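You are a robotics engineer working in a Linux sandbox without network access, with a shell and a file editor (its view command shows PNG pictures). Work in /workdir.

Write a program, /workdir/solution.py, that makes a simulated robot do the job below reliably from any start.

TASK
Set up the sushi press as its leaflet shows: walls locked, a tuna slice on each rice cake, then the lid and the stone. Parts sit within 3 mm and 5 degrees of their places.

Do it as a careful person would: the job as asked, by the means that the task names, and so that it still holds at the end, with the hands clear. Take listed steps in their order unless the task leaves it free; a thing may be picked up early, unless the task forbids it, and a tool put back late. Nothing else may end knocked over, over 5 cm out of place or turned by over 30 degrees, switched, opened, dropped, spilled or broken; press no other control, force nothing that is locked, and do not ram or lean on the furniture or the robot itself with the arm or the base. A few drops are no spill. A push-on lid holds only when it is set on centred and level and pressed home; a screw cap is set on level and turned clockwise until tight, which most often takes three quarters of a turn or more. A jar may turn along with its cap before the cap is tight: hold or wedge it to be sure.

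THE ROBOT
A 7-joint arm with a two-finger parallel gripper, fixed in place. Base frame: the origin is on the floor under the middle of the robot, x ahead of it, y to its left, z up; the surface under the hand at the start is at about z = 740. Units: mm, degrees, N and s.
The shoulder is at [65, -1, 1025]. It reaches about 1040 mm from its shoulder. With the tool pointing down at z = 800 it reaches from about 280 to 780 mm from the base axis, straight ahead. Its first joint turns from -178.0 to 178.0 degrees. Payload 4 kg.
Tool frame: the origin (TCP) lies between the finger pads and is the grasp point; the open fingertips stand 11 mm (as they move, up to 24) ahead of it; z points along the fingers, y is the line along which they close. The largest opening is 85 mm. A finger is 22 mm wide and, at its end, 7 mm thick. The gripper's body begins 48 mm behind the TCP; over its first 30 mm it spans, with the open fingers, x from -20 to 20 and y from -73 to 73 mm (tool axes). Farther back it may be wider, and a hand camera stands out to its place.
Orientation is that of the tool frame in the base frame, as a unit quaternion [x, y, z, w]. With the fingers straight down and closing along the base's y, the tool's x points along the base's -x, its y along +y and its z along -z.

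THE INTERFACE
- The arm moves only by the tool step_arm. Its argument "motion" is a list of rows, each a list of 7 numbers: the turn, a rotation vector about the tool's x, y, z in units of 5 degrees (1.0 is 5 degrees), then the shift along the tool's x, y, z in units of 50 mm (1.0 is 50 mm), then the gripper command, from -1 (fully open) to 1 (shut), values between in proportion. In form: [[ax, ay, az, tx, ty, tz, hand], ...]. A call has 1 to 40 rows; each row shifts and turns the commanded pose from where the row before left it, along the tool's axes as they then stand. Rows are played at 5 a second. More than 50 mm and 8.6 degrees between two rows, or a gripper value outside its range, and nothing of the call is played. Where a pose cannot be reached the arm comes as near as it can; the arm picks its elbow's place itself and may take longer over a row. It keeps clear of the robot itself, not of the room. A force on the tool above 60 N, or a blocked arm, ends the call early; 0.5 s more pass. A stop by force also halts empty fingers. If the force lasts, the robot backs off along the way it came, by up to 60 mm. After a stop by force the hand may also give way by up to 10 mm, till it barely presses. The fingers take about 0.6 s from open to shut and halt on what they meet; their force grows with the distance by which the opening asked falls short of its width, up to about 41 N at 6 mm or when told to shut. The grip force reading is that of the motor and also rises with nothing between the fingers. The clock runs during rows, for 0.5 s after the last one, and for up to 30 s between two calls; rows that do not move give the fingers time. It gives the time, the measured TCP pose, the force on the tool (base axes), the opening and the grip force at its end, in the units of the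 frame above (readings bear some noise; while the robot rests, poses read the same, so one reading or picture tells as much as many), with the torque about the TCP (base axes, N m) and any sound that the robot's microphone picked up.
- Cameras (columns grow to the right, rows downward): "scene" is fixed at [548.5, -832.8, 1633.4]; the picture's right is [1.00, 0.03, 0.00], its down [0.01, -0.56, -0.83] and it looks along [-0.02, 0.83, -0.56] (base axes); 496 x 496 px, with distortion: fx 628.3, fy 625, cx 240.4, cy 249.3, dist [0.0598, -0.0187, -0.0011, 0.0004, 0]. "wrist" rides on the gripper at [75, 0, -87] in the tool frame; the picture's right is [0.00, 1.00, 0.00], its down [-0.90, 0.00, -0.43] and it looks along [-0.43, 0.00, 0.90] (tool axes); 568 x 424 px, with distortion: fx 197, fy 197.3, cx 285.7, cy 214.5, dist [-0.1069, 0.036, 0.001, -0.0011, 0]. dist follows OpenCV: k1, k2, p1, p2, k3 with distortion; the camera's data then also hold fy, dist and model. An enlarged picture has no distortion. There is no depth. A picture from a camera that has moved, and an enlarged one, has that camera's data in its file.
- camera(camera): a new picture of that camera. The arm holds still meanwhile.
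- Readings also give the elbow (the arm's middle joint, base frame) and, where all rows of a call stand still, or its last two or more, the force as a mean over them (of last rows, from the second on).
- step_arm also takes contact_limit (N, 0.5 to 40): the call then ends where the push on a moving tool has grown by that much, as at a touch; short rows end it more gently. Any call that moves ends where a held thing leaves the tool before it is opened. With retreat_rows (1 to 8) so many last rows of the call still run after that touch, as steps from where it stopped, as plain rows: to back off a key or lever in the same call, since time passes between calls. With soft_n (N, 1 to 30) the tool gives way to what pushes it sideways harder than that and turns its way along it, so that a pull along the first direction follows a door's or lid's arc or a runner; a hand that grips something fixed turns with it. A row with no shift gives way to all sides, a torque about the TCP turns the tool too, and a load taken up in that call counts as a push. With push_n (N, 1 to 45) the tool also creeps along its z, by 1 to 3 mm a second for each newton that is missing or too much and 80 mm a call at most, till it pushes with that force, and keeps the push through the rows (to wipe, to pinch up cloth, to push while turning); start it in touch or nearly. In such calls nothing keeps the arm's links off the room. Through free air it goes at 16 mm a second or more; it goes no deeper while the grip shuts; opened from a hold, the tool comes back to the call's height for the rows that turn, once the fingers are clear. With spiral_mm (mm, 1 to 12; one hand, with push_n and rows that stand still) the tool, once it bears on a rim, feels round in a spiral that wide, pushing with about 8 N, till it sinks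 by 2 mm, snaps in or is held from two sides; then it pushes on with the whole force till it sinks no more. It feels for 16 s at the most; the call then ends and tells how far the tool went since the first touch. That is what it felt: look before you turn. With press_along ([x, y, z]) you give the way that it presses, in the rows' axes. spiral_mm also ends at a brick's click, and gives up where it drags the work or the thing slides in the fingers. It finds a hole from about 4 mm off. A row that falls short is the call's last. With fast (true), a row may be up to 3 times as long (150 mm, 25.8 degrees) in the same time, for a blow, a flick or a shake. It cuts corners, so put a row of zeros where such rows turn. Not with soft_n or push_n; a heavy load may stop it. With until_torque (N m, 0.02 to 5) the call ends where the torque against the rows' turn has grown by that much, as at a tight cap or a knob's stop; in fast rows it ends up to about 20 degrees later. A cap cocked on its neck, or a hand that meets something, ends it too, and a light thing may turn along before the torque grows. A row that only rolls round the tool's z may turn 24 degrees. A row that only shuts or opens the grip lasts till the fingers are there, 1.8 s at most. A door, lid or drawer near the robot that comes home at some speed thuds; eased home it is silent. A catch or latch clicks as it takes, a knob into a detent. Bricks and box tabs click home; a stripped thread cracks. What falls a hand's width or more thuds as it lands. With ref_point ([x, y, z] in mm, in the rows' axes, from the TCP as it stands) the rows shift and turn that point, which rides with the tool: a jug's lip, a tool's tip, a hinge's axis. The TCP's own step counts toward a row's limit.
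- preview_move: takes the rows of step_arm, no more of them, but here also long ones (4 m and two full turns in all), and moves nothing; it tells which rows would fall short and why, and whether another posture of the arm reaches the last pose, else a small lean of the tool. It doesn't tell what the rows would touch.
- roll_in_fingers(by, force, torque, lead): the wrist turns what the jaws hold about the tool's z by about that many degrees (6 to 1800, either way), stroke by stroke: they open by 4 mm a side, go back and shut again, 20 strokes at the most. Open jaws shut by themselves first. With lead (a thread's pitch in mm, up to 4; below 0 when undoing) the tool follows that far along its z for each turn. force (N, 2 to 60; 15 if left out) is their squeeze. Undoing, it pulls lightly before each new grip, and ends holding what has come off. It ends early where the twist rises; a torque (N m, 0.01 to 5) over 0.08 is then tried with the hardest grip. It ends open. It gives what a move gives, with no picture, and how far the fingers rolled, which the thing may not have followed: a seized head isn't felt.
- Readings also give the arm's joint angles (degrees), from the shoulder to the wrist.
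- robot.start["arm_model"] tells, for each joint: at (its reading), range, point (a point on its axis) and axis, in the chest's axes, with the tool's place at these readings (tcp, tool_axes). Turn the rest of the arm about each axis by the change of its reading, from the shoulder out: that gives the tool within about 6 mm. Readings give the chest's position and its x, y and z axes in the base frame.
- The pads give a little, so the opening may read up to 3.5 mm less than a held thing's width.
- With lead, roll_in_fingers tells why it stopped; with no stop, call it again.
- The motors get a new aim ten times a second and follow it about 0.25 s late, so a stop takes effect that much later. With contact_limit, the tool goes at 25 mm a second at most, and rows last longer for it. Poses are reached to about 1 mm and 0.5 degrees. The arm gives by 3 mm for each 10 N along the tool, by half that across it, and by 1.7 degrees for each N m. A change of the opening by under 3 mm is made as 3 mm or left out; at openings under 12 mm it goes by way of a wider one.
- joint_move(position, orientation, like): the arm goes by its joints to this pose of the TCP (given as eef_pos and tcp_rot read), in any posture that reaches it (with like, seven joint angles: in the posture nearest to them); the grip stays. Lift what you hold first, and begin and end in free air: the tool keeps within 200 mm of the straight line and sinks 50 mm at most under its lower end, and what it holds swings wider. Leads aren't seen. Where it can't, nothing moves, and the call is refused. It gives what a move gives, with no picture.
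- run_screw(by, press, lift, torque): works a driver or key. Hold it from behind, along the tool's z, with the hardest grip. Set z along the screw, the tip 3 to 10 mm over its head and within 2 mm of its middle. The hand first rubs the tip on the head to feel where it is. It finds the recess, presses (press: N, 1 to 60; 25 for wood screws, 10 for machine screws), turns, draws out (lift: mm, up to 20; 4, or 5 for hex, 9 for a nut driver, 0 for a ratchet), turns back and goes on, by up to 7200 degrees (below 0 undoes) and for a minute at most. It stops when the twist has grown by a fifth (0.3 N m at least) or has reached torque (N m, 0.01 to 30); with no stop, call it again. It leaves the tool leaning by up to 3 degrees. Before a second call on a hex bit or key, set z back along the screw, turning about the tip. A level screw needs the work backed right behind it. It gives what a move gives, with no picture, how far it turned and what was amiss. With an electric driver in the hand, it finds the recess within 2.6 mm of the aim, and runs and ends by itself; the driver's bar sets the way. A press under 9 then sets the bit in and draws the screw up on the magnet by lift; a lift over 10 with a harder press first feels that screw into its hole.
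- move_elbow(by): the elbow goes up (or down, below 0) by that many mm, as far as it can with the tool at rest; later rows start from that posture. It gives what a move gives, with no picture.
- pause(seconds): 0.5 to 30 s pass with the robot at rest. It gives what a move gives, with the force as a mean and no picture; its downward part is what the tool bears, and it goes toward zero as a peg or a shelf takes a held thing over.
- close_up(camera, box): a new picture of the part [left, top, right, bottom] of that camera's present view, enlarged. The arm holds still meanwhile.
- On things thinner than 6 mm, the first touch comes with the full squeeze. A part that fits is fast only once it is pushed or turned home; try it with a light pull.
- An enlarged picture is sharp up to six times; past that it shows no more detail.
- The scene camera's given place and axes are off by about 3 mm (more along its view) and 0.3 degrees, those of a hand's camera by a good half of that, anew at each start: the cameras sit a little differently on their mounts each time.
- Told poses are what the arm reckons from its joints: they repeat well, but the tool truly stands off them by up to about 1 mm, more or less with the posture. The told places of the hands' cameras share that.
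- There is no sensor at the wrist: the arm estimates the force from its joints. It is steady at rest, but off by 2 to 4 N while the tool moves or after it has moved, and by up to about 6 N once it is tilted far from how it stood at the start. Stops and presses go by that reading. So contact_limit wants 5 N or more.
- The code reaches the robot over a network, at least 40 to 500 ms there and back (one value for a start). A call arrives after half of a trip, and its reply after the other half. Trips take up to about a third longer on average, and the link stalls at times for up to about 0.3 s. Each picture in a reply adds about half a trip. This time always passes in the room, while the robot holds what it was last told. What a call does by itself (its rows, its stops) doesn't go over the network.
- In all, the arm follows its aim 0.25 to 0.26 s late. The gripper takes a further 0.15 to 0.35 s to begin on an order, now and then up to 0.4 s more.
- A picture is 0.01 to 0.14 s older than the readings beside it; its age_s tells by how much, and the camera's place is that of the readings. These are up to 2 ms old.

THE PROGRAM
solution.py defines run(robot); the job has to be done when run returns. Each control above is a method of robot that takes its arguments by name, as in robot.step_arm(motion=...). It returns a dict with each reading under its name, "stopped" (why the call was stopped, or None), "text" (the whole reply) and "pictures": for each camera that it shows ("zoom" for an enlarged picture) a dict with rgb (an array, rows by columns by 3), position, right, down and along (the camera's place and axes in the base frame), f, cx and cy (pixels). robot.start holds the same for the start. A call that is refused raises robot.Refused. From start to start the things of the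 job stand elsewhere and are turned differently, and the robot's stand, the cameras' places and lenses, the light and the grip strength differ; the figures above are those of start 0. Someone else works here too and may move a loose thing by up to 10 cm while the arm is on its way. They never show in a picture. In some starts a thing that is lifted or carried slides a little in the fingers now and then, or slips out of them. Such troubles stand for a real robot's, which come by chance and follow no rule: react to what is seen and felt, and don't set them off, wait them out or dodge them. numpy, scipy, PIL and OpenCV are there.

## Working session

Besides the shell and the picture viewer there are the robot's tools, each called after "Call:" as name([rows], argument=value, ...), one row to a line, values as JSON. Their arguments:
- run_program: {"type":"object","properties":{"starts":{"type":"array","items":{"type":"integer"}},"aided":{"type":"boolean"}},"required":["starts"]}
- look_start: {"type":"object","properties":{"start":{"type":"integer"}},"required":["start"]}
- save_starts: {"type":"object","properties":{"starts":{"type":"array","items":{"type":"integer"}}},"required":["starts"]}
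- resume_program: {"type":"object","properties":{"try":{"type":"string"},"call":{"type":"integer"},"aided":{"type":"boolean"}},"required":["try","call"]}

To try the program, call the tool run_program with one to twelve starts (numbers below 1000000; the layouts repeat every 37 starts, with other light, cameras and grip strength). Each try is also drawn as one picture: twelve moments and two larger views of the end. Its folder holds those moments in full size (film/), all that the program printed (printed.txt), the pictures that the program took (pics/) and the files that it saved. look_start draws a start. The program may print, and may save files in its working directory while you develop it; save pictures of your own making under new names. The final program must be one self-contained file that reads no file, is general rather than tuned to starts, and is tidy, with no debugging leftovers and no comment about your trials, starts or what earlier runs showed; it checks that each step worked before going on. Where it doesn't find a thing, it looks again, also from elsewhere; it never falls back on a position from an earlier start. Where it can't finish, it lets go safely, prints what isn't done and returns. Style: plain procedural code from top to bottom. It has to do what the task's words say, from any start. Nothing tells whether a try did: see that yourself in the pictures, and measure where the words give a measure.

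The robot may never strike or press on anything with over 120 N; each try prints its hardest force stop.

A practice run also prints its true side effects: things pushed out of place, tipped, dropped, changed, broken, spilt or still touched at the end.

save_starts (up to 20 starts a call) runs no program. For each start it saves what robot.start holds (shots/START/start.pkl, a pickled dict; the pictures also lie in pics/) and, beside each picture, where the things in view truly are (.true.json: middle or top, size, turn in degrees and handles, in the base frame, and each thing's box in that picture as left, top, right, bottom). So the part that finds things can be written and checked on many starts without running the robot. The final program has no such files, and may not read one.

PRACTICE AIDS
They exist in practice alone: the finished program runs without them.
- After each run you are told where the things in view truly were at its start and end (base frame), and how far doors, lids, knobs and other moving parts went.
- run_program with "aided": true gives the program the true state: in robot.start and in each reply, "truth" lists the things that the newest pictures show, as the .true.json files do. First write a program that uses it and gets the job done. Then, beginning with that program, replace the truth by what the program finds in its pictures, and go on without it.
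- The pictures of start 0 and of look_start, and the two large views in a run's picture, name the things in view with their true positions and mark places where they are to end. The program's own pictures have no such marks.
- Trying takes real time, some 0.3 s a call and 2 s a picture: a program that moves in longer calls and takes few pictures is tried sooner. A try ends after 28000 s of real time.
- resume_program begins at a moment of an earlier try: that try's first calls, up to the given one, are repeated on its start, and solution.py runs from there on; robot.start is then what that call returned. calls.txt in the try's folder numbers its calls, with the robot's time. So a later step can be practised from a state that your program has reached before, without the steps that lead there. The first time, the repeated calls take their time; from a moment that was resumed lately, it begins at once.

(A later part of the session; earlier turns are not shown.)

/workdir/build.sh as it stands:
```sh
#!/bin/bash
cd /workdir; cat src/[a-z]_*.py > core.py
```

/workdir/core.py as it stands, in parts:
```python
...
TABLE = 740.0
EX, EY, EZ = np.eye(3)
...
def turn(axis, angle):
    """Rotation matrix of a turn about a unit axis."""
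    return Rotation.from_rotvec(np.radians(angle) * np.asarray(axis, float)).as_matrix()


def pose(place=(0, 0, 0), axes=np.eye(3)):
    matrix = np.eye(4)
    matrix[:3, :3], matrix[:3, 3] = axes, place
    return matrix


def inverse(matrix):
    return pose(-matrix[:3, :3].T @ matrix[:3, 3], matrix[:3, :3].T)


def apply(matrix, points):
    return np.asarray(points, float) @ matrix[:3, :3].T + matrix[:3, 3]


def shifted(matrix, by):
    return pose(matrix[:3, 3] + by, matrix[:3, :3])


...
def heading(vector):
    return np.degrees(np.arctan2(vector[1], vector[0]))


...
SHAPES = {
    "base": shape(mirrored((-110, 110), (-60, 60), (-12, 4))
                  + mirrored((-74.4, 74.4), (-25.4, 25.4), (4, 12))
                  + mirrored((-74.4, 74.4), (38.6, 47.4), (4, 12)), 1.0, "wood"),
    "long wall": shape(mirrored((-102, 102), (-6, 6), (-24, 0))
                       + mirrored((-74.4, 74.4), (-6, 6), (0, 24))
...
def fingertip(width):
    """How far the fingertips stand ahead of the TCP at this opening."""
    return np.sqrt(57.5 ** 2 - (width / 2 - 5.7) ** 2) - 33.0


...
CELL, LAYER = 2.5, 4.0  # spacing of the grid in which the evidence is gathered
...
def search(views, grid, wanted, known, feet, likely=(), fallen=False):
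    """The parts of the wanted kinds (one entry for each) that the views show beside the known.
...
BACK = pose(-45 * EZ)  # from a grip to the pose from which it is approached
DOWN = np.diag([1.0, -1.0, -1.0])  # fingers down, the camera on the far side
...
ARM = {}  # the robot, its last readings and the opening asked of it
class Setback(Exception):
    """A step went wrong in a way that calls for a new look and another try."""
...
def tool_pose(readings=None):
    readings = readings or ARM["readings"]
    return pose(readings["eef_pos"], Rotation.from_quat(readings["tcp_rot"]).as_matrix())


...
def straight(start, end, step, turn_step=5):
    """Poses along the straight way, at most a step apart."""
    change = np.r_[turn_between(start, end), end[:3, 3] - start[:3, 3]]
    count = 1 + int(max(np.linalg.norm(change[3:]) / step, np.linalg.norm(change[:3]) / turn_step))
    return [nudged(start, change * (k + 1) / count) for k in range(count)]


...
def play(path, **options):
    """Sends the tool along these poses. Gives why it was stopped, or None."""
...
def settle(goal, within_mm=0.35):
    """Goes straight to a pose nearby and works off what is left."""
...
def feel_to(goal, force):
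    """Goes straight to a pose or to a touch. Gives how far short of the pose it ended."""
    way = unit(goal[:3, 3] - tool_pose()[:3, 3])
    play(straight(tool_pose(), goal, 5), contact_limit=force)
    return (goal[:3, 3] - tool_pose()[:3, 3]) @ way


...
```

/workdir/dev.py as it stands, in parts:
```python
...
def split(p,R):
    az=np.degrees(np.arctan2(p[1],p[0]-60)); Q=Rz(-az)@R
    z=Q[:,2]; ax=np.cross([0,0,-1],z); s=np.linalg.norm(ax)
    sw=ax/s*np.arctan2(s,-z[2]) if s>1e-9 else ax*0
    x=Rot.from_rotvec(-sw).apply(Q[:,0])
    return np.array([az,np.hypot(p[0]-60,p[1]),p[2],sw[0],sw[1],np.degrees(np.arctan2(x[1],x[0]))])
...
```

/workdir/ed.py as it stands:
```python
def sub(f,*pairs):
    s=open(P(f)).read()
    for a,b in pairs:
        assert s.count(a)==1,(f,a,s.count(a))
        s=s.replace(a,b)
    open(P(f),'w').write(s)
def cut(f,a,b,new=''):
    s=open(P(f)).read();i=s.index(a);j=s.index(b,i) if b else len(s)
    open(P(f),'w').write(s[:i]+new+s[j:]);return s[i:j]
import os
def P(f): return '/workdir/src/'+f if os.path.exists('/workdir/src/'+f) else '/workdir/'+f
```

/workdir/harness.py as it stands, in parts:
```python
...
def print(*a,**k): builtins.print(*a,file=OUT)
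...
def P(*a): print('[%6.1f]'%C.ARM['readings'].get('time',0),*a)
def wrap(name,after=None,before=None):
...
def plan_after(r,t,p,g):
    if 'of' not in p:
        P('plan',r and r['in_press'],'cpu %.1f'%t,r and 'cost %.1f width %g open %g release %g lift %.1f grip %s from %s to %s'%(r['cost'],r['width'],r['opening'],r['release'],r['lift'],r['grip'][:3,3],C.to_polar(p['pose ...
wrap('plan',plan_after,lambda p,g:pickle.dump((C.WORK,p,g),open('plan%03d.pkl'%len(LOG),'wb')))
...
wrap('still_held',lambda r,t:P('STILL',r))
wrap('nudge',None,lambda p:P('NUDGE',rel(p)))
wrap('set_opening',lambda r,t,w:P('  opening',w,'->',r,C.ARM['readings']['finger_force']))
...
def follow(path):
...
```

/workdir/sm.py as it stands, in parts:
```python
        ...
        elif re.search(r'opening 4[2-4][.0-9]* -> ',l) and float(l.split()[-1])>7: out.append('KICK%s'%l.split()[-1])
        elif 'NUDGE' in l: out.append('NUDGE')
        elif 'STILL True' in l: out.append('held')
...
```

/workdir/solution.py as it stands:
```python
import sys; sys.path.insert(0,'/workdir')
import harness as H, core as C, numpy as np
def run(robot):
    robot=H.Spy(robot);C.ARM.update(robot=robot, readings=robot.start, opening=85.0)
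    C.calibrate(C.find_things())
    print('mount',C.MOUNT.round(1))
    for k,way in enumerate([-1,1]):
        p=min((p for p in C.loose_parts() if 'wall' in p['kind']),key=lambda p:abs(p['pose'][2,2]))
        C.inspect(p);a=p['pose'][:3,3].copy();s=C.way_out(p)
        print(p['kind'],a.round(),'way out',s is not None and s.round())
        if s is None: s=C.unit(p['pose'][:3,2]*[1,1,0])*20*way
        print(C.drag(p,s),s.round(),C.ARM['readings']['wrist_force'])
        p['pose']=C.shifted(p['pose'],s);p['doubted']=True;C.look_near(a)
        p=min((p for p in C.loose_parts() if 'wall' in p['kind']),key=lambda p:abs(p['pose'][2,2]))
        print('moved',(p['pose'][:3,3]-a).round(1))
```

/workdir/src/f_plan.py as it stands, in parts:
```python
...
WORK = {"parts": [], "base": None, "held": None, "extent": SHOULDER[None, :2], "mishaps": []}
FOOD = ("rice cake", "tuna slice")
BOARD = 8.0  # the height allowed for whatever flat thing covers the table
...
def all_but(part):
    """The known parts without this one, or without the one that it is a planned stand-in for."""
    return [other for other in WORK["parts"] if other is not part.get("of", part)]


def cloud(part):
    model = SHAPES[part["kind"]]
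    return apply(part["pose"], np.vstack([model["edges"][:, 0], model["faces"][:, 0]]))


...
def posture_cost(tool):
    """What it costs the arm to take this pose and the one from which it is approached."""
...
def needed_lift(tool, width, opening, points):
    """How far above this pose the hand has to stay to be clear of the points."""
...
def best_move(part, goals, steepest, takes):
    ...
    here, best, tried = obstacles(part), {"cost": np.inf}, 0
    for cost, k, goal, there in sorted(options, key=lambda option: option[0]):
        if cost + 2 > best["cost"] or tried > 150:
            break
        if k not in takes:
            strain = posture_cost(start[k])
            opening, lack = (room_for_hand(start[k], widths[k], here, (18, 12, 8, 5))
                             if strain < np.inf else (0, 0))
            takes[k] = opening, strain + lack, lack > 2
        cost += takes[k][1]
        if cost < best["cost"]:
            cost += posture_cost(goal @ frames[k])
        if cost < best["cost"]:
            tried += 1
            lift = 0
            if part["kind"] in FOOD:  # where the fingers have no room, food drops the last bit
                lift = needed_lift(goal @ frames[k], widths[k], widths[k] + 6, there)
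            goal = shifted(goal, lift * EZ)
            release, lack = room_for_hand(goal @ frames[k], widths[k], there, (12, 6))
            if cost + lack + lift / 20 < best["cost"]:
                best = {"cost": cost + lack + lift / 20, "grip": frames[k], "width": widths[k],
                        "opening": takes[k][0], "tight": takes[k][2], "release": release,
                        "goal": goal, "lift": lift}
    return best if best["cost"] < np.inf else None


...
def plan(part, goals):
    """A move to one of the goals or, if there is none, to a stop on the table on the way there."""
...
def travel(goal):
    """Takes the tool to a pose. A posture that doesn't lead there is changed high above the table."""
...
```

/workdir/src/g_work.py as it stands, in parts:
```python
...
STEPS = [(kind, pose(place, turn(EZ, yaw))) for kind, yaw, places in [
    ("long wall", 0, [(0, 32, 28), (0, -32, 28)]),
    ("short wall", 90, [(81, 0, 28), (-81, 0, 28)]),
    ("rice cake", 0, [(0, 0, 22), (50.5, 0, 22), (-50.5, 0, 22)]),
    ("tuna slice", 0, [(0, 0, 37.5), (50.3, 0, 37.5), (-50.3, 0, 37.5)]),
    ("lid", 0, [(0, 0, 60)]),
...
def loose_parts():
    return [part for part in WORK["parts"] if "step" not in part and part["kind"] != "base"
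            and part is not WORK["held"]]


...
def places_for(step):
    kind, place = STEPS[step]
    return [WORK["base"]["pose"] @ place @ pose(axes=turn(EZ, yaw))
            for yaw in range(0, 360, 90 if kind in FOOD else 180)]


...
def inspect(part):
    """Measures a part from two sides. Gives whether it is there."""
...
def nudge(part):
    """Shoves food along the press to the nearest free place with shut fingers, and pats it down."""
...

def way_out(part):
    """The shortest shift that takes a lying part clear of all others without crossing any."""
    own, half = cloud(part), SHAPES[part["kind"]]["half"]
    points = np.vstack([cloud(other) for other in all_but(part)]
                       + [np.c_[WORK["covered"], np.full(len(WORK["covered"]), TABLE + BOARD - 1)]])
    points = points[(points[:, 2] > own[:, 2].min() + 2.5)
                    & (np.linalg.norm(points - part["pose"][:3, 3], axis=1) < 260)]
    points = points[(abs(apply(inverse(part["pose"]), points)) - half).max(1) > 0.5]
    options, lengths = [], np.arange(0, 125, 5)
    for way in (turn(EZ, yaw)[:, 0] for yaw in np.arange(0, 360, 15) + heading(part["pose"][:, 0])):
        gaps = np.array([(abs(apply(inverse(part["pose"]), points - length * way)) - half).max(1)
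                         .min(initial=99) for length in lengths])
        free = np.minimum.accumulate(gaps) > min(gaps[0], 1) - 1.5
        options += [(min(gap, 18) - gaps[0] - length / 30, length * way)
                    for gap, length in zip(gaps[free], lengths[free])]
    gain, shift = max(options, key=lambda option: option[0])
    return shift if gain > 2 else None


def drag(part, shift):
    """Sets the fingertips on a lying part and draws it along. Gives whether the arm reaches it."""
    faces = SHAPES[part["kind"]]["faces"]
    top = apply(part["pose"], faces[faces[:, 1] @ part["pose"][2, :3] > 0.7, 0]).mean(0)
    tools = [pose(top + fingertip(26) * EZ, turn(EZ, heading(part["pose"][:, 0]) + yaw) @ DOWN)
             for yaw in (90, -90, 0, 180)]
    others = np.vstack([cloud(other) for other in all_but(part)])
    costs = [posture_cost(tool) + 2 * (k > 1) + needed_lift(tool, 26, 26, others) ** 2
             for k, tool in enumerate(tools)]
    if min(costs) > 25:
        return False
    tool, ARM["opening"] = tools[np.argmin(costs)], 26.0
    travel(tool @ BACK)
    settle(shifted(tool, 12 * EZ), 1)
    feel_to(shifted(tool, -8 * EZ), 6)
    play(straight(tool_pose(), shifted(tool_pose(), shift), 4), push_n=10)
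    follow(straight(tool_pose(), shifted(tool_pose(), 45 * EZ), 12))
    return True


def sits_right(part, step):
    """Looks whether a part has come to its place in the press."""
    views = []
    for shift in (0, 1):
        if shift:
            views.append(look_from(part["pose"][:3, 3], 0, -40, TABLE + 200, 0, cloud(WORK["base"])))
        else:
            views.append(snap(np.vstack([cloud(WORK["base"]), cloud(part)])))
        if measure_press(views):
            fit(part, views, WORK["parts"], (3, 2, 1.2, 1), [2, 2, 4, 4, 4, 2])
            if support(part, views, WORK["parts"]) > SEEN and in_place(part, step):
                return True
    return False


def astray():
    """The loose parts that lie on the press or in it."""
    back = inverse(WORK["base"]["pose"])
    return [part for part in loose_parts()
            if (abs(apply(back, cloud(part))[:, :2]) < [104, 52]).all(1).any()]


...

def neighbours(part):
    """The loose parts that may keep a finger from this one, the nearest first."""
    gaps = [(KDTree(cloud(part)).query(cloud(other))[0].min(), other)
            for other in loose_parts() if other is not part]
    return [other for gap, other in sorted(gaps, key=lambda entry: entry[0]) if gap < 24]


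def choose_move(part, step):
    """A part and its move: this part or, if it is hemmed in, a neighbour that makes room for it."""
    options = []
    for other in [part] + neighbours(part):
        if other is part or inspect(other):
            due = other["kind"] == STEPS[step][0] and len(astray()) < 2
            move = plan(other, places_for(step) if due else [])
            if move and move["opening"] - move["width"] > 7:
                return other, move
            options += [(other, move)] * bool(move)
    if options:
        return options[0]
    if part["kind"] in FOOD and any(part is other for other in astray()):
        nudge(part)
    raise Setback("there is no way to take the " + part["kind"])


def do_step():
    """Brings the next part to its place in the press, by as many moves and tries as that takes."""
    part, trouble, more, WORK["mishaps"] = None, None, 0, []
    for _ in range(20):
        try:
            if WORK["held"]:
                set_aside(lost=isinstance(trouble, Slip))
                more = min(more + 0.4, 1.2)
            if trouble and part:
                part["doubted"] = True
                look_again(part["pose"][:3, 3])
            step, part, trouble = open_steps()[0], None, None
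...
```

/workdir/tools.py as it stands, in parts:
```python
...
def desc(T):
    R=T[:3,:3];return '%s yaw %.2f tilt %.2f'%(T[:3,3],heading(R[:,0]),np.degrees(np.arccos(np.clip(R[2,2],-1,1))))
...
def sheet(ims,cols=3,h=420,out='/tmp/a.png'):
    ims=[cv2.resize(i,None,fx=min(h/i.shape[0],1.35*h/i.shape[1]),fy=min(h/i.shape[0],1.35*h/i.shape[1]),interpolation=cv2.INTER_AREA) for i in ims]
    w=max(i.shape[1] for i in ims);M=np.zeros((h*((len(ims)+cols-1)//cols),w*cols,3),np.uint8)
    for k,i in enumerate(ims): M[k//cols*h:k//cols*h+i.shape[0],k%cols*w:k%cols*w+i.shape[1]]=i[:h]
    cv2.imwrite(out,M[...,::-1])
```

```bash
cd /workdir && export OMP_NUM_THREADS=1 OPENBLAS_NUM_THREADS=1 && python3 - <<'E'
from ed import *
sub('f_plan.py',
('''            takes[k] = opening, strain + lack, lack > 2
''','''            takes[k] = opening, strain + lack, lack
'''),
('''"tight": takes[k][2]''','''"lack": takes[k][2]'''))
cut('g_work.py','def way_out(part):','def sits_right(','''def way_out(part):
    """The best shift that takes a lying part clear of all others, past none and not off the table."""
    centre, half = part["pose"][:3, 3], SHAPES[part["kind"]]["half"]
    points = np.vstack([cloud(other) for other in all_but(part)]
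                       + [np.c_[WORK["covered"], np.full(len(WORK["covered"]), TABLE + BOARD - 1)]])
    points = points[(points[:, 2] > cloud(part)[:, 2].min() + 2.5)
                    & (np.linalg.norm(points - centre, axis=1) < 260)]
    points = points[(abs(apply(inverse(part["pose"]), points)) - half).max(1) > 0.5]
    wide = cv2.erode(WORK["bare"].astype(np.uint8), np.ones((25, 25)), borderValue=0)
    rims = ConvexHull(WORK["spots"][wide > 0]).equations
    options, lengths = [], np.arange(0, 125, 5)
    for yaw in np.arange(0, 360, 15) + heading(part["pose"][:, 0]):
        shifts = lengths[:, None] * turn(EZ, yaw)[:, 0]
        gaps = np.array([(abs(apply(inverse(part["pose"]), points - shift)) - half).max(1)
                         .min(initial=99) for shift in shifts])
        outside = ((centre + shifts)[:, :2] @ rims[:, :2].T + rims[:, 2]).max(1).clip(0)
        free = (np.minimum.accumulate(gaps) > min(gaps[0], 1) - 1.5) & (outside <= outside[0])
        options += zip((np.minimum(gaps, 22) - gaps[0] - lengths / 30)[free], shifts[free])
    gain, shift = max(options, key=lambda option: option[0])
    return shift if gain > 2 else None


def drag(part):
    """Sets the fingertips on a fallen wall and draws it clear. Gives whether there was a way."""
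    if "wall" not in part["kind"] or abs(part["pose"][2, 1]) < 0.5 or WORK["drags"] > 2:
        return False
    faces, shift = SHAPES[part["kind"]]["faces"], way_out(part)
    top = apply(part["pose"], faces[faces[:, 1] @ part["pose"][2, :3] > 0.49, 0]).mean(0)
    tools = [pose(top + fingertip(26) * EZ, turn(EZ, heading(part["pose"][:, 0]) + yaw) @ DOWN)
             for yaw in (90, -90, 0, 180)]
    others = np.vstack([cloud(other) for other in all_but(part)])
    costs = [posture_cost(tool) + 2 * (k > 1) + needed_lift(tool, 26, 26, others) ** 2
             for k, tool in enumerate(tools)]
    if shift is None or min(costs) > 25:
        return False
    tool, ARM["opening"] = tools[np.argmin(costs)], 26.0
    travel(tool @ BACK)
    settle(shifted(tool, 12 * EZ), 1)
    feel_to(shifted(tool, -8 * EZ), 6)
    play(straight(tool_pose(), shifted(tool_pose(), shift), 4), push_n=10)
    follow(straight(tool_pose(), shifted(tool_pose(), 45 * EZ), 12))
    part["pose"] = shifted(part["pose"], shift)
    WORK["drags"] += 1
    return True


''')
cut('g_work.py','def neighbours(part):','def do_step(','''def neighbours(part):
    """The loose parts that may keep a finger from this one: food last, else the nearest first."""
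    gaps = [(other["kind"] in FOOD, KDTree(cloud(part)).query(cloud(other))[0].min(), other)
            for other in loose_parts() if other is not part]
    return [other for _, gap, other in sorted(gaps, key=lambda entry: entry[:2]) if gap < 24]


def choose_move(part, step):
    """A part and its move: this part or, if it is hemmed in, a neighbour that makes room for it."""
    tight = []
    for other in [part] + neighbours(part):
        if other is part or inspect(other):
            due = other["kind"] == STEPS[step][0] and len(astray()) < 2
            move = plan(other, places_for(step) if due else [])
            if move and move["lack"] < (2 if WORK["mishaps"] else 3):
                return other, move
            if other is part and drag(part):
                raise Setback("the " + part["kind"] + " had to be drawn clear")
            tight += [(other, move)] * bool(move)
    if tight:
        return tight[0]
    if part["kind"] in FOOD and any(part is other for other in astray()):
        nudge(part)
    raise Setback("there is no way to take the " + part["kind"])


''')
sub('g_work.py',('''    part, trouble, more, WORK["mishaps"] = None, None, 0, []
''','''    part, trouble, more = None, None, 0
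    WORK.update(mishaps=[], drags=0)
'''))
sub('harness.py',("wrap('nudge',","wrap('way_out',lambda r,t,p:P('WAYOUT',r))\nwrap('drag',lambda r,t,p:r and P('DRAG'))\nwrap('nudge',"),("'cost %.1f width %g open","'cost %.1f lack %.1f width %g open"),("(r['cost'],r['width']","(r['cost'],r['lack'],r['width']"))
sub('sm.py',("        elif 'NUDGE' in l","        elif 'DRAG' in l: out.append('DRAG')\n        elif 'NUDGE' in l"))
E
./build.sh; cat > t15.py <<'E'
from tools import *
import glob,time
ims=[]
for f in sys.argv[1:]:
    W,p,g=pickle.load(open(f,'rb'));C.WORK.update(W);C.WORK['drags']=0
    t=time.time();s=way_out(p);print(f,p['kind'],desc(p['pose']),s,'%.1fs'%(time.time()-t))
    im=np.dstack([W['bare'].astype(np.uint8)*120]*3).copy();o=W['spots'][0,0]
    im=cv2.resize(im,None,fx=3,fy=3,interpolation=0)
    def dr(q,c): cv2.polylines(im,[cv2.convexHull(np.int32(3*(cloud(q)[:,:2]-o)/CELL))],True,c,1)
    for q in W['parts']: dr(q,(255,255,255))
    dr(p,(255,60,60))
    if s is not None:
        dr(dict(p,pose=shifted(p['pose'],s)),(0,255,0));p['pose']=shifted(p['pose'],s);m=plan(p,g);print('  then',m and (m['cost'],m['lack']))
    c=np.int32(3*(p['pose'][:2,3]-o)/CELL);ims.append(im[max(c[1]-200,0):c[1]+200,max(c[0]-200,0):c[0]+200][::-1].copy())
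sheet(ims,4,400)
E
grep -c . /dev/null; for r in 029_start17 029_start20 028_start23 029_start21; do ls runs/$r/plan*.pkl | tr '\n' ' ' | sed 's/runs\/[0-9a-z_]*\///g'; echo; done
```

```text
0
plan022.pkl plan027.pkl plan034.pkl plan038.pkl plan042.pkl plan047.pkl plan054.pkl plan060.pkl plan066.pkl plan072.pkl plan078.pkl plan084.pkl plan090.pkl plan096.pkl plan102.pkl plan108.pkl plan114.pkl plan120.pkl plan126.pkl plan132.pkl plan138.pkl plan144.pkl plan150.pkl plan156.pkl plan162.pkl 
plan022.pkl plan029.pkl plan033.pkl plan037.pkl plan042.pkl plan047.pkl plan054.pkl plan065.pkl plan067.pkl plan071.pkl plan073.pkl plan082.pkl plan084.pkl plan088.pkl plan094.pkl plan100.pkl plan106.pkl plan112.pkl plan118.pkl plan124.pkl plan130.pkl plan136.pkl plan142.pkl plan148.pkl plan154.pkl plan160.pkl plan166.pkl plan172.pkl 
plan022.pkl plan029.pkl plan036.pkl plan042.pkl plan048.pkl plan054.pkl plan060.pkl plan066.pkl plan073.pkl plan080.pkl plan086.pkl plan092.pkl plan098.pkl plan104.pkl plan110.pkl 
plan022.pkl plan029.pkl plan034.pkl plan041.pkl plan048.pkl plan052.pkl plan056.pkl plan061.pkl plan084.pkl plan095.pkl plan108.pkl plan114.pkl plan139.pkl plan152.pkl plan164.pkl plan213.pkl 
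```

```bash
cd /workdir && export OMP_NUM_THREADS=1 OPENBLAS_NUM_THREADS=1 && python3 t15.py runs/029_start17/plan054.pkl runs/029_start17/plan034.pkl runs/029_start20/plan094.pkl runs/029_start20/plan029.pkl runs/028_start23/plan029.pkl runs/028_start23/plan080.pkl runs/029_start21/plan034.pkl runs/029_start21/plan048.pkl
```

```text
runs/029_start17/plan054.pkl short wall [448.09 472.73 747.38] yaw 10.59 tilt 90.00 [60.75 52.05  0.  ] 0.2s
  then (np.float64(35.42875366250377), 0.6666666666666666)
runs/029_start17/plan034.pkl long wall [430.85 492.31 751.43] yaw -154.15 tilt 84.57 [107.99  52.32   0.  ] 0.2s
  then (np.float64(38.50955285690302), 1.0)
runs/029_start20/plan094.pkl long wall [575.51 252.12 746.83] yaw 79.82 tilt 90.00 None 0.2s
runs/029_start20/plan029.pkl long wall [395.69 308.77 755.15] yaw -103.08 tilt 89.62 [  7.93 -12.73   0.  ] 0.3s
  then (np.float64(34.51521766249827), 2.4)
runs/028_start23/plan029.pkl long wall [424.13 502.27 763.48] yaw -41.73 tilt 79.72 [28.49  9.41  0.  ] 0.1s
  then (np.float64(35.19582715433039), 0.6666666666666666)
runs/028_start23/plan080.pkl long wall [425.18 504.98 761.92] yaw -42.39 tilt 90.00 [23.83  7.56  0.  ] 0.1s
  then (np.float64(38.46301627203333), 1.0)
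runs/029_start21/plan034.pkl long wall [522.55  50.72 751.4 ] yaw -161.39 tilt 75.70 [  9.57 -28.43   0.  ] 0.2s
  then (np.float64(62.5324058665451), np.float64(8.18713719656489))
runs/029_start21/plan048.pkl long wall [549.02  16.07 747.67] yaw -168.83 tilt 90.00 [ 1.   14.97  0.  ] 0.2s
  then (np.float64(37.28582749077041), 0.6666666666666666)
```

View /tmp/a.png

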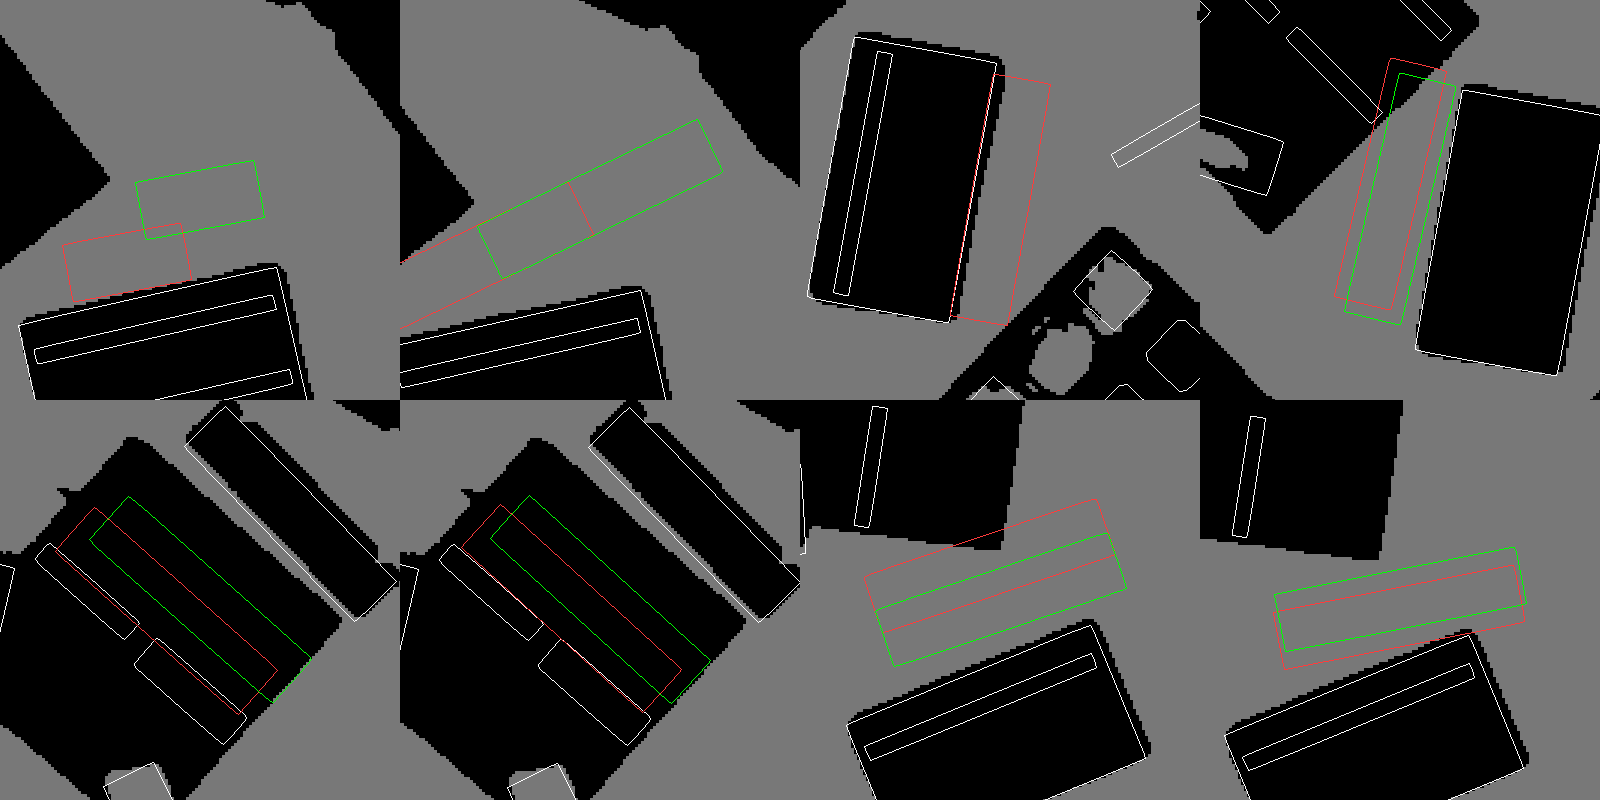

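```bash
cd /workdir && export OMP_NUM_THREADS=1 OPENBLAS_NUM_THREADS=1 && python3 - <<'E'
from ed import *
sub('g_work.py',
('''    points = np.vstack([cloud(other) for other in all_but(part)]
                       + [np.c_[WORK["covered"], np.full(len(WORK["covered"]), TABLE + BOARD - 1)]])
''','''    known = KDTree(np.vstack([cloud(other)[:, :2] for other in WORK["parts"]]))
    boards = WORK["covered"][known.query(WORK["covered"], distance_upper_bound=7)[0] > 7]
    points = np.vstack([cloud(other) for other in all_but(part)]
                       + [np.c_[boards, np.full(len(boards), TABLE + BOARD - 1)]])
'''))
E
./build.sh; python3 t15.py runs/029_start17/plan054.pkl runs/029_start17/plan034.pkl runs/029_start20/plan094.pkl runs/029_start20/plan029.pkl runs/028_start23/plan029.pkl runs/029_start21/plan034.pkl runs/029_start21/plan048.pkl; cp core.py solution.py; python3 -c "import solution"
```

```text
runs/029_start17/plan054.pkl short wall [448.09 472.73 747.38] yaw 10.59 tilt 90.00 [67.64 32.4   0.  ] 0.2s
  then (np.float64(35.489025783972984), 0.6666666666666666)
runs/029_start17/plan034.pkl long wall [430.85 492.31 751.43] yaw -154.15 tilt 84.57 [107.99  52.32   0.  ] 0.2s
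  then (np.float64(38.50955285690302), 1.0)
runs/029_start20/plan094.pkl long wall [575.51 252.12 746.83] yaw 79.82 tilt 90.00 [40.41 85.98  0.  ] 0.2s
  then (np.float64(34.34669521573434), 1.5)
runs/029_start20/plan029.pkl long wall [395.69 308.77 755.15] yaw -103.08 tilt 89.62 [  7.93 -12.73   0.  ] 0.2s
  then (np.float64(34.51521766249827), 2.4)
runs/028_start23/plan029.pkl long wall [424.13 502.27 763.48] yaw -41.73 tilt 79.72 [28.49  9.41  0.  ] 0.1s
  then (np.float64(35.19582715433039), 0.6666666666666666)
runs/029_start21/plan034.pkl long wall [522.55  50.72 751.4 ] yaw -161.39 tilt 75.70 [ -3.95 -19.61   0.  ] 0.2s
  then (np.float64(40.4779197860052), 1.5)
runs/029_start21/plan048.pkl long wall [549.02  16.07 747.67] yaw -168.83 tilt 90.00 [11.13 16.61  0.  ] 0.2s
  then (np.float64(41.28582634393936), 0.6666666666666666)
```

Call:
run_program(starts=[15,24,26,27])

```text
start 15: the program ran to its end; ended at 426 s after 409 calls; force stops 0; side effects: none; picture: runs/031_start15/film.png
truly, at the start (base frame, mm): press base middle [481.0, 345.0, 752.0], turned -53.0 degrees; long press wall middle [337.0, 607.0, 772.0], turned -50.0 degrees; short press wall middle [225.0, 480.0, 772.0], turned -148.0 degrees; long press wall middle [303.0, 578.0, 772.0], turned -50.0 degrees; short press wall middle [307.0, 503.0, 772.0], turned -50.0 degrees; rice cake middle [568.0, 164.0, 754.0], turned -41.0 degrees; tuna slice middle [628.0, 111.0, 749.0], turned -41.0 degrees; rice cake middle [616.0, 218.0, 754.0], turned -41.0 degrees; tuna slice middle [676.0, 165.0, 749.0], turned -41.0 degrees; rice cake middle [664.0, 272.0, 754.0], turned -41.0 degrees; tuna slice middle [724.0, 219.0, 749.0], turned -41.0 degrees; press lid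 middle [131.0, 588.0, 765.0], turned -87.0 degrees; press stone middle [289.0, 420.0, 770.0], turned -7.0 degrees; draining board middle [260.0, 542.0, 747.0], turned -50.0 degrees; grinder nut middle [48.0, 769.0, 893.0], turned -45.0 degrees
truly, at the end (base frame, mm): press base middle [480.0, 345.0, 752.0], turned -53.0 degrees; long press wall middle [506.0, 364.0, 780.0], turned -53.0 degrees; short press wall middle [529.0, 280.0, 780.0], turned -143.0 degrees; long press wall middle [455.0, 326.0, 780.0], turned -53.0 degrees; short press wall middle [432.0, 410.0, 780.0], turned -143.0 degrees; rice cake middle [511.0, 304.0, 774.0], turned -53.0 degrees; tuna slice middle [510.0, 304.0, 789.0], turned -53.0 degrees; press lid middle [481.0, 345.0, 812.0], turned -53.0 degrees; press stone middle [481.0, 344.0, 833.0], turned -53.0 degrees; sushi plate middle [646.0, 192.0, 744.0], turned -41.0 degrees; draining board middle [260.0, 542.0, 747.0], turned -50.0 degrees

start 24: the program ran to its end; ended at 515 s after 396 calls; force stops 0; side effects: none; picture: runs/031_start24/film.png
truly, at the start (base frame, mm): press base middle [525.0, -114.0, 752.0], turned 176.0 degrees; long press wall middle [565.0, 129.0, 772.0], turned -91.0 degrees; short press wall middle [475.0, 279.0, 764.0], turned 4.0 degrees; long press wall middle [520.0, 130.0, 772.0], turned -91.0 degrees; short press wall middle [475.0, 70.0, 772.0], turned -91.0 degrees; rice cake middle [383.0, -354.0, 754.0], turned -57.0 degrees; tuna slice middle [426.0, -421.0, 749.0], turned -57.0 degrees; rice cake middle [443.0, -315.0, 754.0], turned -57.0 degrees; tuna slice middle [486.0, -382.0, 749.0], turned -57.0 degrees; rice cake middle [504.0, -276.0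, 754.0], turned -57.0 degrees; tuna slice middle [547.0, -343.0, 749.0], turned -57.0 degrees; press lid middle [345.0, 199.0, 765.0], turned -180.0 degrees; press stone middle [394.0, 46.0, 770.0], turned -1.0 degrees; sushi plate middle [465.0, -348.0, 744.0], turned -57.0 degrees
truly, at the end (base frame, mm): press base middle [524.0, -114.0, 752.0], turned 176.0 degrees; long press wall middle [527.0, -82.0, 780.0], turned 176.0 degrees; short press wall middle [605.0, -119.0, 780.0], turned -94.0 degrees; long press wall middle [522.0, -146.0, 780.0], turned 176.0 degrees; short press wall middle [443.0, -109.0, 780.0], turned 86.0 degrees; press lid middle [525.0, -115.0, 812.0], turned -4.0 degrees; press stone middle [525.0, -114.0, 833.0], turned -4.0 degrees; draining board middle [465.0, 130.0, 747.0], turned -91.0 degrees; sushi plate middle [465.0, -348.0, 744.0], turned -57.0 degrees; box leaflet middle [842.0, 40.0, 873.0], turned -90.0 degrees

start 26: the program ran to its end; ended at 481 s after 433 calls; force stops 0; side effects: none; picture: runs/031_start26/film.png
truly, at the start (base frame, mm): press base middle [592.0, 334.0, 752.0], turned -129.0 degrees; long press wall middle [402.0, 568.0, 772.0], turned -38.0 degrees; short press wall middle [299.0, 534.0, 772.0], turned -38.0 degrees; long press wall middle [374.0, 533.0, 772.0], turned -38.0 degrees; short press wall middle [394.0, 460.0, 772.0], turned -38.0 degrees; rice cake middle [646.0, 111.0, 754.0], turned -38.0 degrees; tuna slice middle [708.0, 61.0, 749.0], turned -38.0 degrees; rice cake middle [690.0, 167.0, 754.0], turned -38.0 degrees; tuna slice middle [753.0, 117.0, 749.0], turned -38.0 degrees; rice cake middle [735.0, 223.0, 754.0], turned -38.0 degrees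; tuna slice middle [798.0, 174.0, 749.0], turned -38.0 degrees; press lid middle [173.0, 497.0, 763.0], turned -97.0 degrees; press stone middle [327.0, 380.0, 770.0], turned -69.0 degrees
truly, at the end (base frame, mm): press base middle [592.0, 334.0, 752.0], turned -129.0 degrees; long press wall middle [618.0, 314.0, 780.0], turned -129.0 degrees; short press wall middle [541.0, 271.0, 780.0], turned 141.0 degrees; long press wall middle [568.0, 354.0, 780.0], turned -129.0 degrees; short press wall middle [644.0, 397.0, 780.0], turned 141.0 degrees; tuna slice middle [560.0, 296.0, 789.0], turned 52.0 degrees; rice cake middle [593.0, 334.0, 774.0], turned -129.0 degrees; tuna slice middle [592.0, 334.0, 789.0], turned -129.0 degrees; press lid middle [594.0, 333.0, 812.0], turned -129.0 degrees; press stone middle [591.0, 335.0, 833.0], turned -129.0 degrees; draining board middle [341.0, 489.0, 747.0], turned -38.0 degrees; sushi plate middle [722.0, 142.0, 744.0], turned -38.0 degrees

start 27: the program ran to its end; ended at 496 s after 403 calls; force stops 0; side effects: none; picture: runs/031_start27/film.png
truly, at the start (base frame, mm): press base middle [480.0, 333.0, 752.0], turned 44.0 degrees; long press wall middle [387.0, 591.0, 772.0], turned -44.0 degrees; short press wall middle [281.0, 568.0, 772.0], turned -44.0 degrees; long press wall middle [356.0, 559.0, 772.0], turned -44.0 degrees; short press wall middle [368.0, 485.0, 772.0], turned -44.0 degrees; rice cake middle [618.0, 133.0, 754.0], turned -49.0 degrees; tuna slice middle [670.0, 72.0, 749.0], turned -49.0 degrees; rice cake middle [672.0, 180.0, 754.0], turned -49.0 degrees; tuna slice middle [725.0, 120.0, 749.0], turned -49.0 degrees; rice cake middle [727.0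, 227.0, 754.0], turned -49.0 degrees; tuna slice middle [779.0, 167.0, 749.0], turned -49.0 degrees; press lid middle [203.0, 505.0, 765.0], turned -35.0 degrees; press stone middle [375.0, 419.0, 770.0], turned -43.0 degrees; draining board middle [317.0, 519.0, 747.0], turned -44.0 degrees
truly, at the end (base frame, mm): press base middle [479.0, 332.0, 752.0], turned 44.0 degrees; long press wall middle [501.0, 309.0, 780.0], turned -136.0 degrees; short press wall middle [420.0, 275.0, 780.0], turned 134.0 degrees; long press wall middle [456.0, 355.0, 780.0], turned -136.0 degrees; short press wall middle [538.0, 388.0, 780.0], turned 134.0 degrees; press lid middle [480.0, 331.0, 812.0], turned -136.0 degrees; press stone middle [479.0, 334.0, 833.0], turned -136.0 degrees; draining board middle [317.0, 519.0, 747.0], turned -44.0 degrees; sushi plate middle [699.0, 150.0, 744.0], turned -49.0 degrees
```

```bash
cd /workdir && ls runs/031_start27; cat runs/031_start*/printed.txt | head; python3 - <<'E'
import glob,re,numpy as np
np.set_printoptions(suppress=True,precision=1,linewidth=200)
for d in sorted(glob.glob('runs/02[6-9]*/log.txt')):
    L=open(d).read().splitlines();out=[]
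    for k in (10,11):
        for i,l in enumerate(L):
            m=re.search(r'SITS %d .*True rel \[(.*?)\] rot \[(.*?)\] s(\S+) TRUE-fit \[(.*?)\]'%k,l)
            if m:
                yaw=float(re.search(r'yaw (\S+)',L[i-1])[1]);a=np.radians(yaw);R=np.array([[np.cos(a),np.sin(a)],[-np.sin(a),np.cos(a)]])
                rel=np.array(m[1].split(),float);tf=np.array(m[4].split(),float)
                h=[re.search(r'TRUE-fit \[(.*?)\]',x) for x in L[i-8:i] if 'in hand' in x]
                hh=np.array(h[-1][1].split(),float) if h and h[-1] else np.zeros(3)
                out.append('%d rel %s true %s hand %s'%(k,rel[:2],rel[:2]+R@tf[:2],R@hh[:2]))
    if out: print(d[5:-8],*out)
E
```

```text
calls.txt
film
film.png
pics
printed.txt
solution.py
026_start11 10 rel [-0.5 -1. ] true [ 0.1 -0.7] hand [ 0.4 -0.6] 11 rel [-0.5  0.2] true [-0.1  0.3] hand [-0.2  0.2]
026_start19 10 rel [-0.2 -0. ] true [ 0.5 -0. ] hand [0.3 0. ] 11 rel [-0.2 -0. ] true [0.9 0.3] hand [1.1 0.7]
026_start25 10 rel [0.4 0.3] true [ 0.5 -0.2] hand [ 0.5 -1. ] 11 rel [0.6 0.9] true [ 1.6 -0.3] hand [ 0.5 -0.5]
026_start34 10 rel [0.  0.1] true [-0.  -0.5] hand [ 0.3 -1. ] 11 rel [-0.3 -0.1] true [-0.7 -0.7] hand [-0.9  0.2]
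026_start9 10 rel [0.3 0.4] true [0.4 0.9] hand [1.1 0.8] 11 rel [ 0.3 -0.2] true [2.  0.2] hand [1.3 0.5]
027_start19 10 rel [ 0.3 -0.6] true [0.9 0.3] hand [0.3 0.6] 11 rel [0.1 0.3] true [1.5 1.2] hand [1.3 0.7]
027_start23 10 rel [0.4 1.6] true [0.8 1.7] hand [ 0.6 -0.4] 11 rel [0.5 0.1] true [0.5 0.3] hand [0.5 0.2]
027_start4 10 rel [-0.4 -0.3] true [-0.6 -0.4] hand [ 0.7 -0.2] 11 rel [ 0.3 -0.4] true [ 0.2 -0.7] hand [ 0.3 -0. ]
027_start5 10 rel [ 0.5 -0.1] true [-0.   0.3] hand [-0.  -0.2] 11 rel [ 1.  -0.1] true [ 1.3 -0.3] hand [0.8 0.1]
027_start6 10 rel [-0.  -0.8] true [ 0.8 -1.1] hand [ 0.8 -0.5] 11 rel [1.4 0.3] true [3.1 0.2] hand [ 1.7 -0.3]
027_start8 10 rel [-0.4  1.3] true [0.1 0.5] hand [ 0.1 -0.8] 11 rel [ 0.2 -0.6] true [ 1.1 -1.5] hand [ 0.7 -0.8]
028_start10 10 rel [-0.6 -0.9] true [-0.6 -0.4] hand [0.3 0.3] 11 rel [-0.9 -0.7] true [-1.5 -0.5] hand [-0.8  0.3]
028_start12 10 rel [-0.2 -0.2] true [0.3 1.1] hand [-0.1  0.8] 11 rel [0.3 0.5] true [0.6 1.4] hand [0.9 1.3]
028_start13 10 rel [-0.   0.5] true [-0.9  0.5] hand [-1.5 -0.6] 11 rel [-0.4  0.5] true [-1.   0.8] hand [-0.7  0.1]
028_start14 10 rel [-0.1 -1.1] true [ 0.4 -2.6] hand [ 0.  -0.1] 11 rel [0.2 0.7] true [1. 0.] hand [ 0.5 -0.7]
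028_start59 10 rel [-0.8 -0.1] true [-0.4 -0.6] hand [-0.8 -0.5] 11 rel [-0.6 -0.4] true [ 0.1 -0.2] hand [0.7 0.2]
029_start16 10 rel [-0.1  0.7] true [0.8 0.4] hand [-0.2  0.3] 11 rel [0.  0.3] true [ 1.4 -0.2] hand [2.  0.5]
029_start18 10 rel [-0.7 -1.1] true [ 0.1 -1.6] hand [ 0.1 -1. ] 11 rel [ 0.9 -0.2] true [ 2.2 -0.2] hand [ 0.7 -0.3]
```

```bash
cd /workdir && python3 - <<'E'
import json,glob
f=sorted(glob.glob('shots/0/pics/*true.json'))[0];T=json.load(open(f));T=T['things'] if isinstance(T,dict) else T
for t in T:
    if 'stone' in t['name'] or 'lid' in t['name'] or 'base' in t['name']: print(t)
E
export OMP_NUM_THREADS=1; python3 - <<'E'
import glob,re,numpy as np,pickle,core as C
np.set_printoptions(suppress=True,precision=1,linewidth=200)
R={'stone':[],'lid':[]}
for d in sorted(glob.glob('runs/02[6-9]*/log.txt')):
    L=open(d).read().splitlines()
    if not any('SITS 11' in l and 'TRUE' in l for l in L): continue
    LOG=pickle.load(open(d.replace('log.txt','log.pkl'),'rb'))
    puts=[e for e in LOG if e['tag']=='put' and 'after' in e]
    hs=[l for l in L if 'in hand' in l]
    i=[n for n,l in enumerate(L) if 'SITS 11' in l][-1]
    h=[x for x in L[i-8:i] if 'in hand' in x][-1];tf=np.array(re.search(r'TRUE-fit \[(.*?)\]',h)[1].split(),float)
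    e=puts[-1];T=e['tool'];st=[p for p in e['after']['parts'] if p['kind']=='stone'][0]
    hv=[x for x in L[i-16:i] if 'hover' in x][-1];tv=np.array(re.search(r'TRUE-fit \[(.*?)\]',hv)[1].split(),float)
    eh=[e for e in LOG if e['tag']=='hover'][-1]
    print(d[5:-8],'hand bias(tool)',T[:3,:3].T@tf,'hover bias',eh['tool'][:3,:3].T@tv,'stone in tool',(C.inverse(T)@st['pose'])[:3,3],'axis',(C.inverse(T)@st['pose'])[:3,0],re.search(r'slid\(tool\) (\[.*?\])',h)[1],h.split('TRUE')[0][-6:])
    R['stone'].append(np.r_[T[:3,:3].T@tf,eh['tool'][:3,:3].T@tv])
print(np.mean(R['stone'],0),np.std(R['stone'],0))
E
```

```text
{'name': 'press base', 'centre': [359.0, 315.0, 752.0], 'size': [220.0, 120.0, 24.0], 'yaw': -129.0, 'tilt': 0, 'foot_top_z': [740.0, 764.0], 'box': [115, 257, 220, 326]}
{'name': 'press lid', 'centre': [91.0, 522.0, 765.0], 'size': [148.0, 50.0, 34.0], 'yaw': -30.0, 'tilt': 0, 'foot_top_z': [748.0, 782.0], 'box': [45, 219, 102, 251]}
{'name': 'press stone', 'centre': [219.0, 358.0, 770.0], 'size': [74.0, 46.0, 45.0], 'yaw': 100.0, 'tilt': 0, 'foot_top_z': [748.0, 793.0], 'box': [99, 253, 121, 286]}
026_start11 hand bias(tool) [0.2 0.2 0.1] hover bias [ 0.6 -0.5  0.9] stone in tool [-0.1  0.  22.8] axis [-1. -0. -0.] [-0.45  0.    0.55] s0.90 
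026_start19 hand bias(tool) [ 1.1 -0.7  0.1] hover bias [ 0.7 -0.4  0.9] stone in tool [-0.7 -0.1 22.8] axis [ 1. -0.  0.] [-0.56 -0.14  0.25] s0.90 
026_start25 hand bias(tool) [ 0.5  0.5 -0.1] hover bias [-0.1  0.5  0.8] stone in tool [ 0.2 -0.1 23.3] axis [ 1. -0.  0.] [-0.06 -0.11  0.17] s0.91 
026_start34 hand bias(tool) [ 0.9  0.2 -0.7] hover bias [0.8 0.6 0.9] stone in tool [-0.2  0.1 22.4] axis [1. 0. 0.] [-0.38  0.12  0.04] s0.90 
026_start9 hand bias(tool) [ 1.3 -0.5 -0.3] hover bias [ 1.8 -0.2  1. ] stone in tool [-0.3  0.1 22.8] axis [ 1.  0. -0.] [-0.33  0.15  0.1 ] s0.91 
027_start19 hand bias(tool) [ 1.3 -0.7  0.2] hover bias [ 0.8 -0.4  0.3] stone in tool [-0.1 -0.1 22.1] axis [ 1. -0.  0.] [-0.05 -0.13 -0.39] s0.90 
027_start23 hand bias(tool) [ 0.5 -0.2 -0.6] hover bias [0.5 0.  0.4] stone in tool [ 0.2 -0.1 23.1] axis [ 1. -0. -0.] [ 0.63 -0.09  0.43] s0.90 
027_start4 hand bias(tool) [ 0.4 -0.  -0.5] hover bias [1.2 0.4 0.5] stone in tool [-0.1 -0.1 24.4] axis [-1.   0.  -0.1] [ 0.26 -0.05  0.74] s0.92 
027_start5 hand bias(tool) [ 0.8 -0.2  0.3] hover bias [ 0.7 -0.8  0.3] stone in tool [-0.8  0.1 24.5] axis [-1.  -0.  -0.1] [-0.79  0.06  0.38] s0.91 
027_start6 hand bias(tool) [1.7 0.3 0. ] hover bias [0.9 0.  0.5] stone in tool [-0.5  0.1 23.9] axis [ 1.  0. -0.] [-0.26  0.07  0.91] s0.92 
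027_start8 hand bias(tool) [0.7 0.8 0.8] hover bias [1.1 0.1 1.3] stone in tool [-0.   0.1 23.2] axis [ 1.  0. -0.] [0.14 0.11 0.19] s0.91 
028_start10 hand bias(tool) [0.8 0.3 0.1] hover bias [0.7 0.2 0.7] stone in tool [-0.3 -0.1 21.7] axis [ 1. -0. -0.] [-0.73 -0.14  0.24] s0.89 
028_start12 hand bias(tool) [ 0.9 -1.3  0. ] hover bias [ 1.  -1.1  0. ] stone in tool [-0.8  0.1 34.5] axis [1. 0. 0.] [-0.53  0.06  0.06] s0.91 
028_start13 hand bias(tool) [ 0.7  0.1 -0.1] hover bias [ 0.8 -0.   0.6] stone in tool [-0.1  0.1 22.7] axis [ 1.  0. -0.] [0.15 0.12 0.51] s0.90 
028_start14 hand bias(tool) [0.5 0.7 0.3] hover bias [1.1 0.2 1.6] stone in tool [ 0.6 -0.2 30. ] axis [ 1. -0.  0.] [ 0.33 -0.07 -0.05] s0.91 
028_start59 hand bias(tool) [ 0.7 -0.2  0.6] hover bias [ 1.  -0.2  0.1] stone in tool [ 0.2 -0.  22.7] axis [ 1. -0.  0.] [-0.06 -0.02  0.08] s0.69 
029_start16 hand bias(tool) [ 2.  -0.5 -0.9] hover bias [ 1.4  0.7 -0.5] stone in tool [ 0.3 -0.1 23.1] axis [ 1. -0. -0.] [-0.18 -0.08  0.59] s0.90 
029_start18 hand bias(tool) [ 0.7  0.3 -0.2] hover bias [ 0.9 -0.7  0.4] stone in tool [ 0.4 -0.  22.2] axis [ 1. -0.  0.] [ 0.39 -0.03 -0.21] s0.92 
[ 0.9 -0.  -0.   0.9 -0.1  0.6] [0.4 0.5 0.4 0.4 0.5 0.5]
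```

```bash
cd /workdir && export OMP_NUM_THREADS=1; cat > t16.py <<'E'
"""bias of fits (truth - fit) in the tool frame, by kind and stage"""
import glob,re,numpy as np,pickle,core as C,collections,sys
np.set_printoptions(suppress=True,precision=2,linewidth=200)
R=collections.defaultdict(list)
for d in sorted(sum((glob.glob('runs/%s*/log.txt'%p) for p in sys.argv[1:]),[])):
    L=open(d).read().splitlines()
    if not any('TRUE' in l for l in L): continue
    LOG=pickle.load(open(d.replace('log.txt','log.pkl'),'rb'))
    for tag,key in (('hover',' hover '),('put','in hand'),('sits','SITS')):
        es=[e for e in LOG if 'after' in e and (e['tag']==tag)]
        kind=None;rows=[]
        for l in L:
            m=re.search(r'inspect (.*?) (True|False)',l)
            if m: kind=m[1]
            if key in l: rows.append((kind,l))
        if len(rows)!=len(es): continue
        for (kind,l),e in zip(rows,es):
            m=re.search(r'TRUE-fit \[(.*?)\]',l)
            if m and e['tool'][2,2]<-.99:
                v=e['tool'][:3,:3].T@np.array(m[1].split(),float)
                if abs(v).max()<5: R[kind,tag].append(v)
for k in sorted(R): print(k,len(R[k]),np.mean(R[k],0),np.std(R[k],0))
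E
python3 t16.py 026 027 028 029
```

```text
('lid', 'hover') 12 [ 0.3  -0.17  1.55] [0.59 0.3  0.21]
('lid', 'put') 14 [0.22 0.14 0.88] [0.59 0.6  0.44]
('lid', 'sits') 17 [ 0.15 -0.26  0.2 ] [0.62 0.46 0.24]
('long wall', 'hover') 43 [-0.03  0.28  0.95] [0.56 0.49 0.5 ]
('long wall', 'put') 38 [ 0.23 -0.16  0.71] [0.54 0.49 0.69]
('long wall', 'sits') 43 [0.15 0.03 0.08] [0.52 0.53 0.15]
('rice cake', 'hover') 54 [ 0.39 -0.03  0.67] [0.54 0.64 0.57]
('rice cake', 'put') 45 [0.33 0.2  0.56] [0.57 0.52 0.83]
('rice cake', 'sits') 54 [ 0.5  -0.05  0.16] [0.57 0.51 0.17]
('short wall', 'hover') 36 [0.1  0.02 1.07] [0.49 0.61 0.39]
('short wall', 'put') 40 [0.01 0.08 0.82] [0.58 0.5  0.7 ]
('short wall', 'sits') 39 [0.31 0.   0.2 ] [0.88 0.51 0.1 ]
('stone', 'hover') 12 [0.81 0.04 0.67] [0.48 0.4  0.57]
('stone', 'put') 15 [ 0.91 -0.04 -0.05] [0.48 0.59 0.44]
('stone', 'sits') 18 [ 0.76  0.05 -0.08] [0.59 0.55 0.44]
('tuna slice', 'hover') 39 [ 0.16 -0.12  1.44] [0.56 0.61 0.51]
('tuna slice', 'put') 43 [0.12 0.08 0.95] [0.77 0.62 0.6 ]
('tuna slice', 'sits') 53 [ 0.42 -0.03  0.74] [0.58 0.45 0.17]
```

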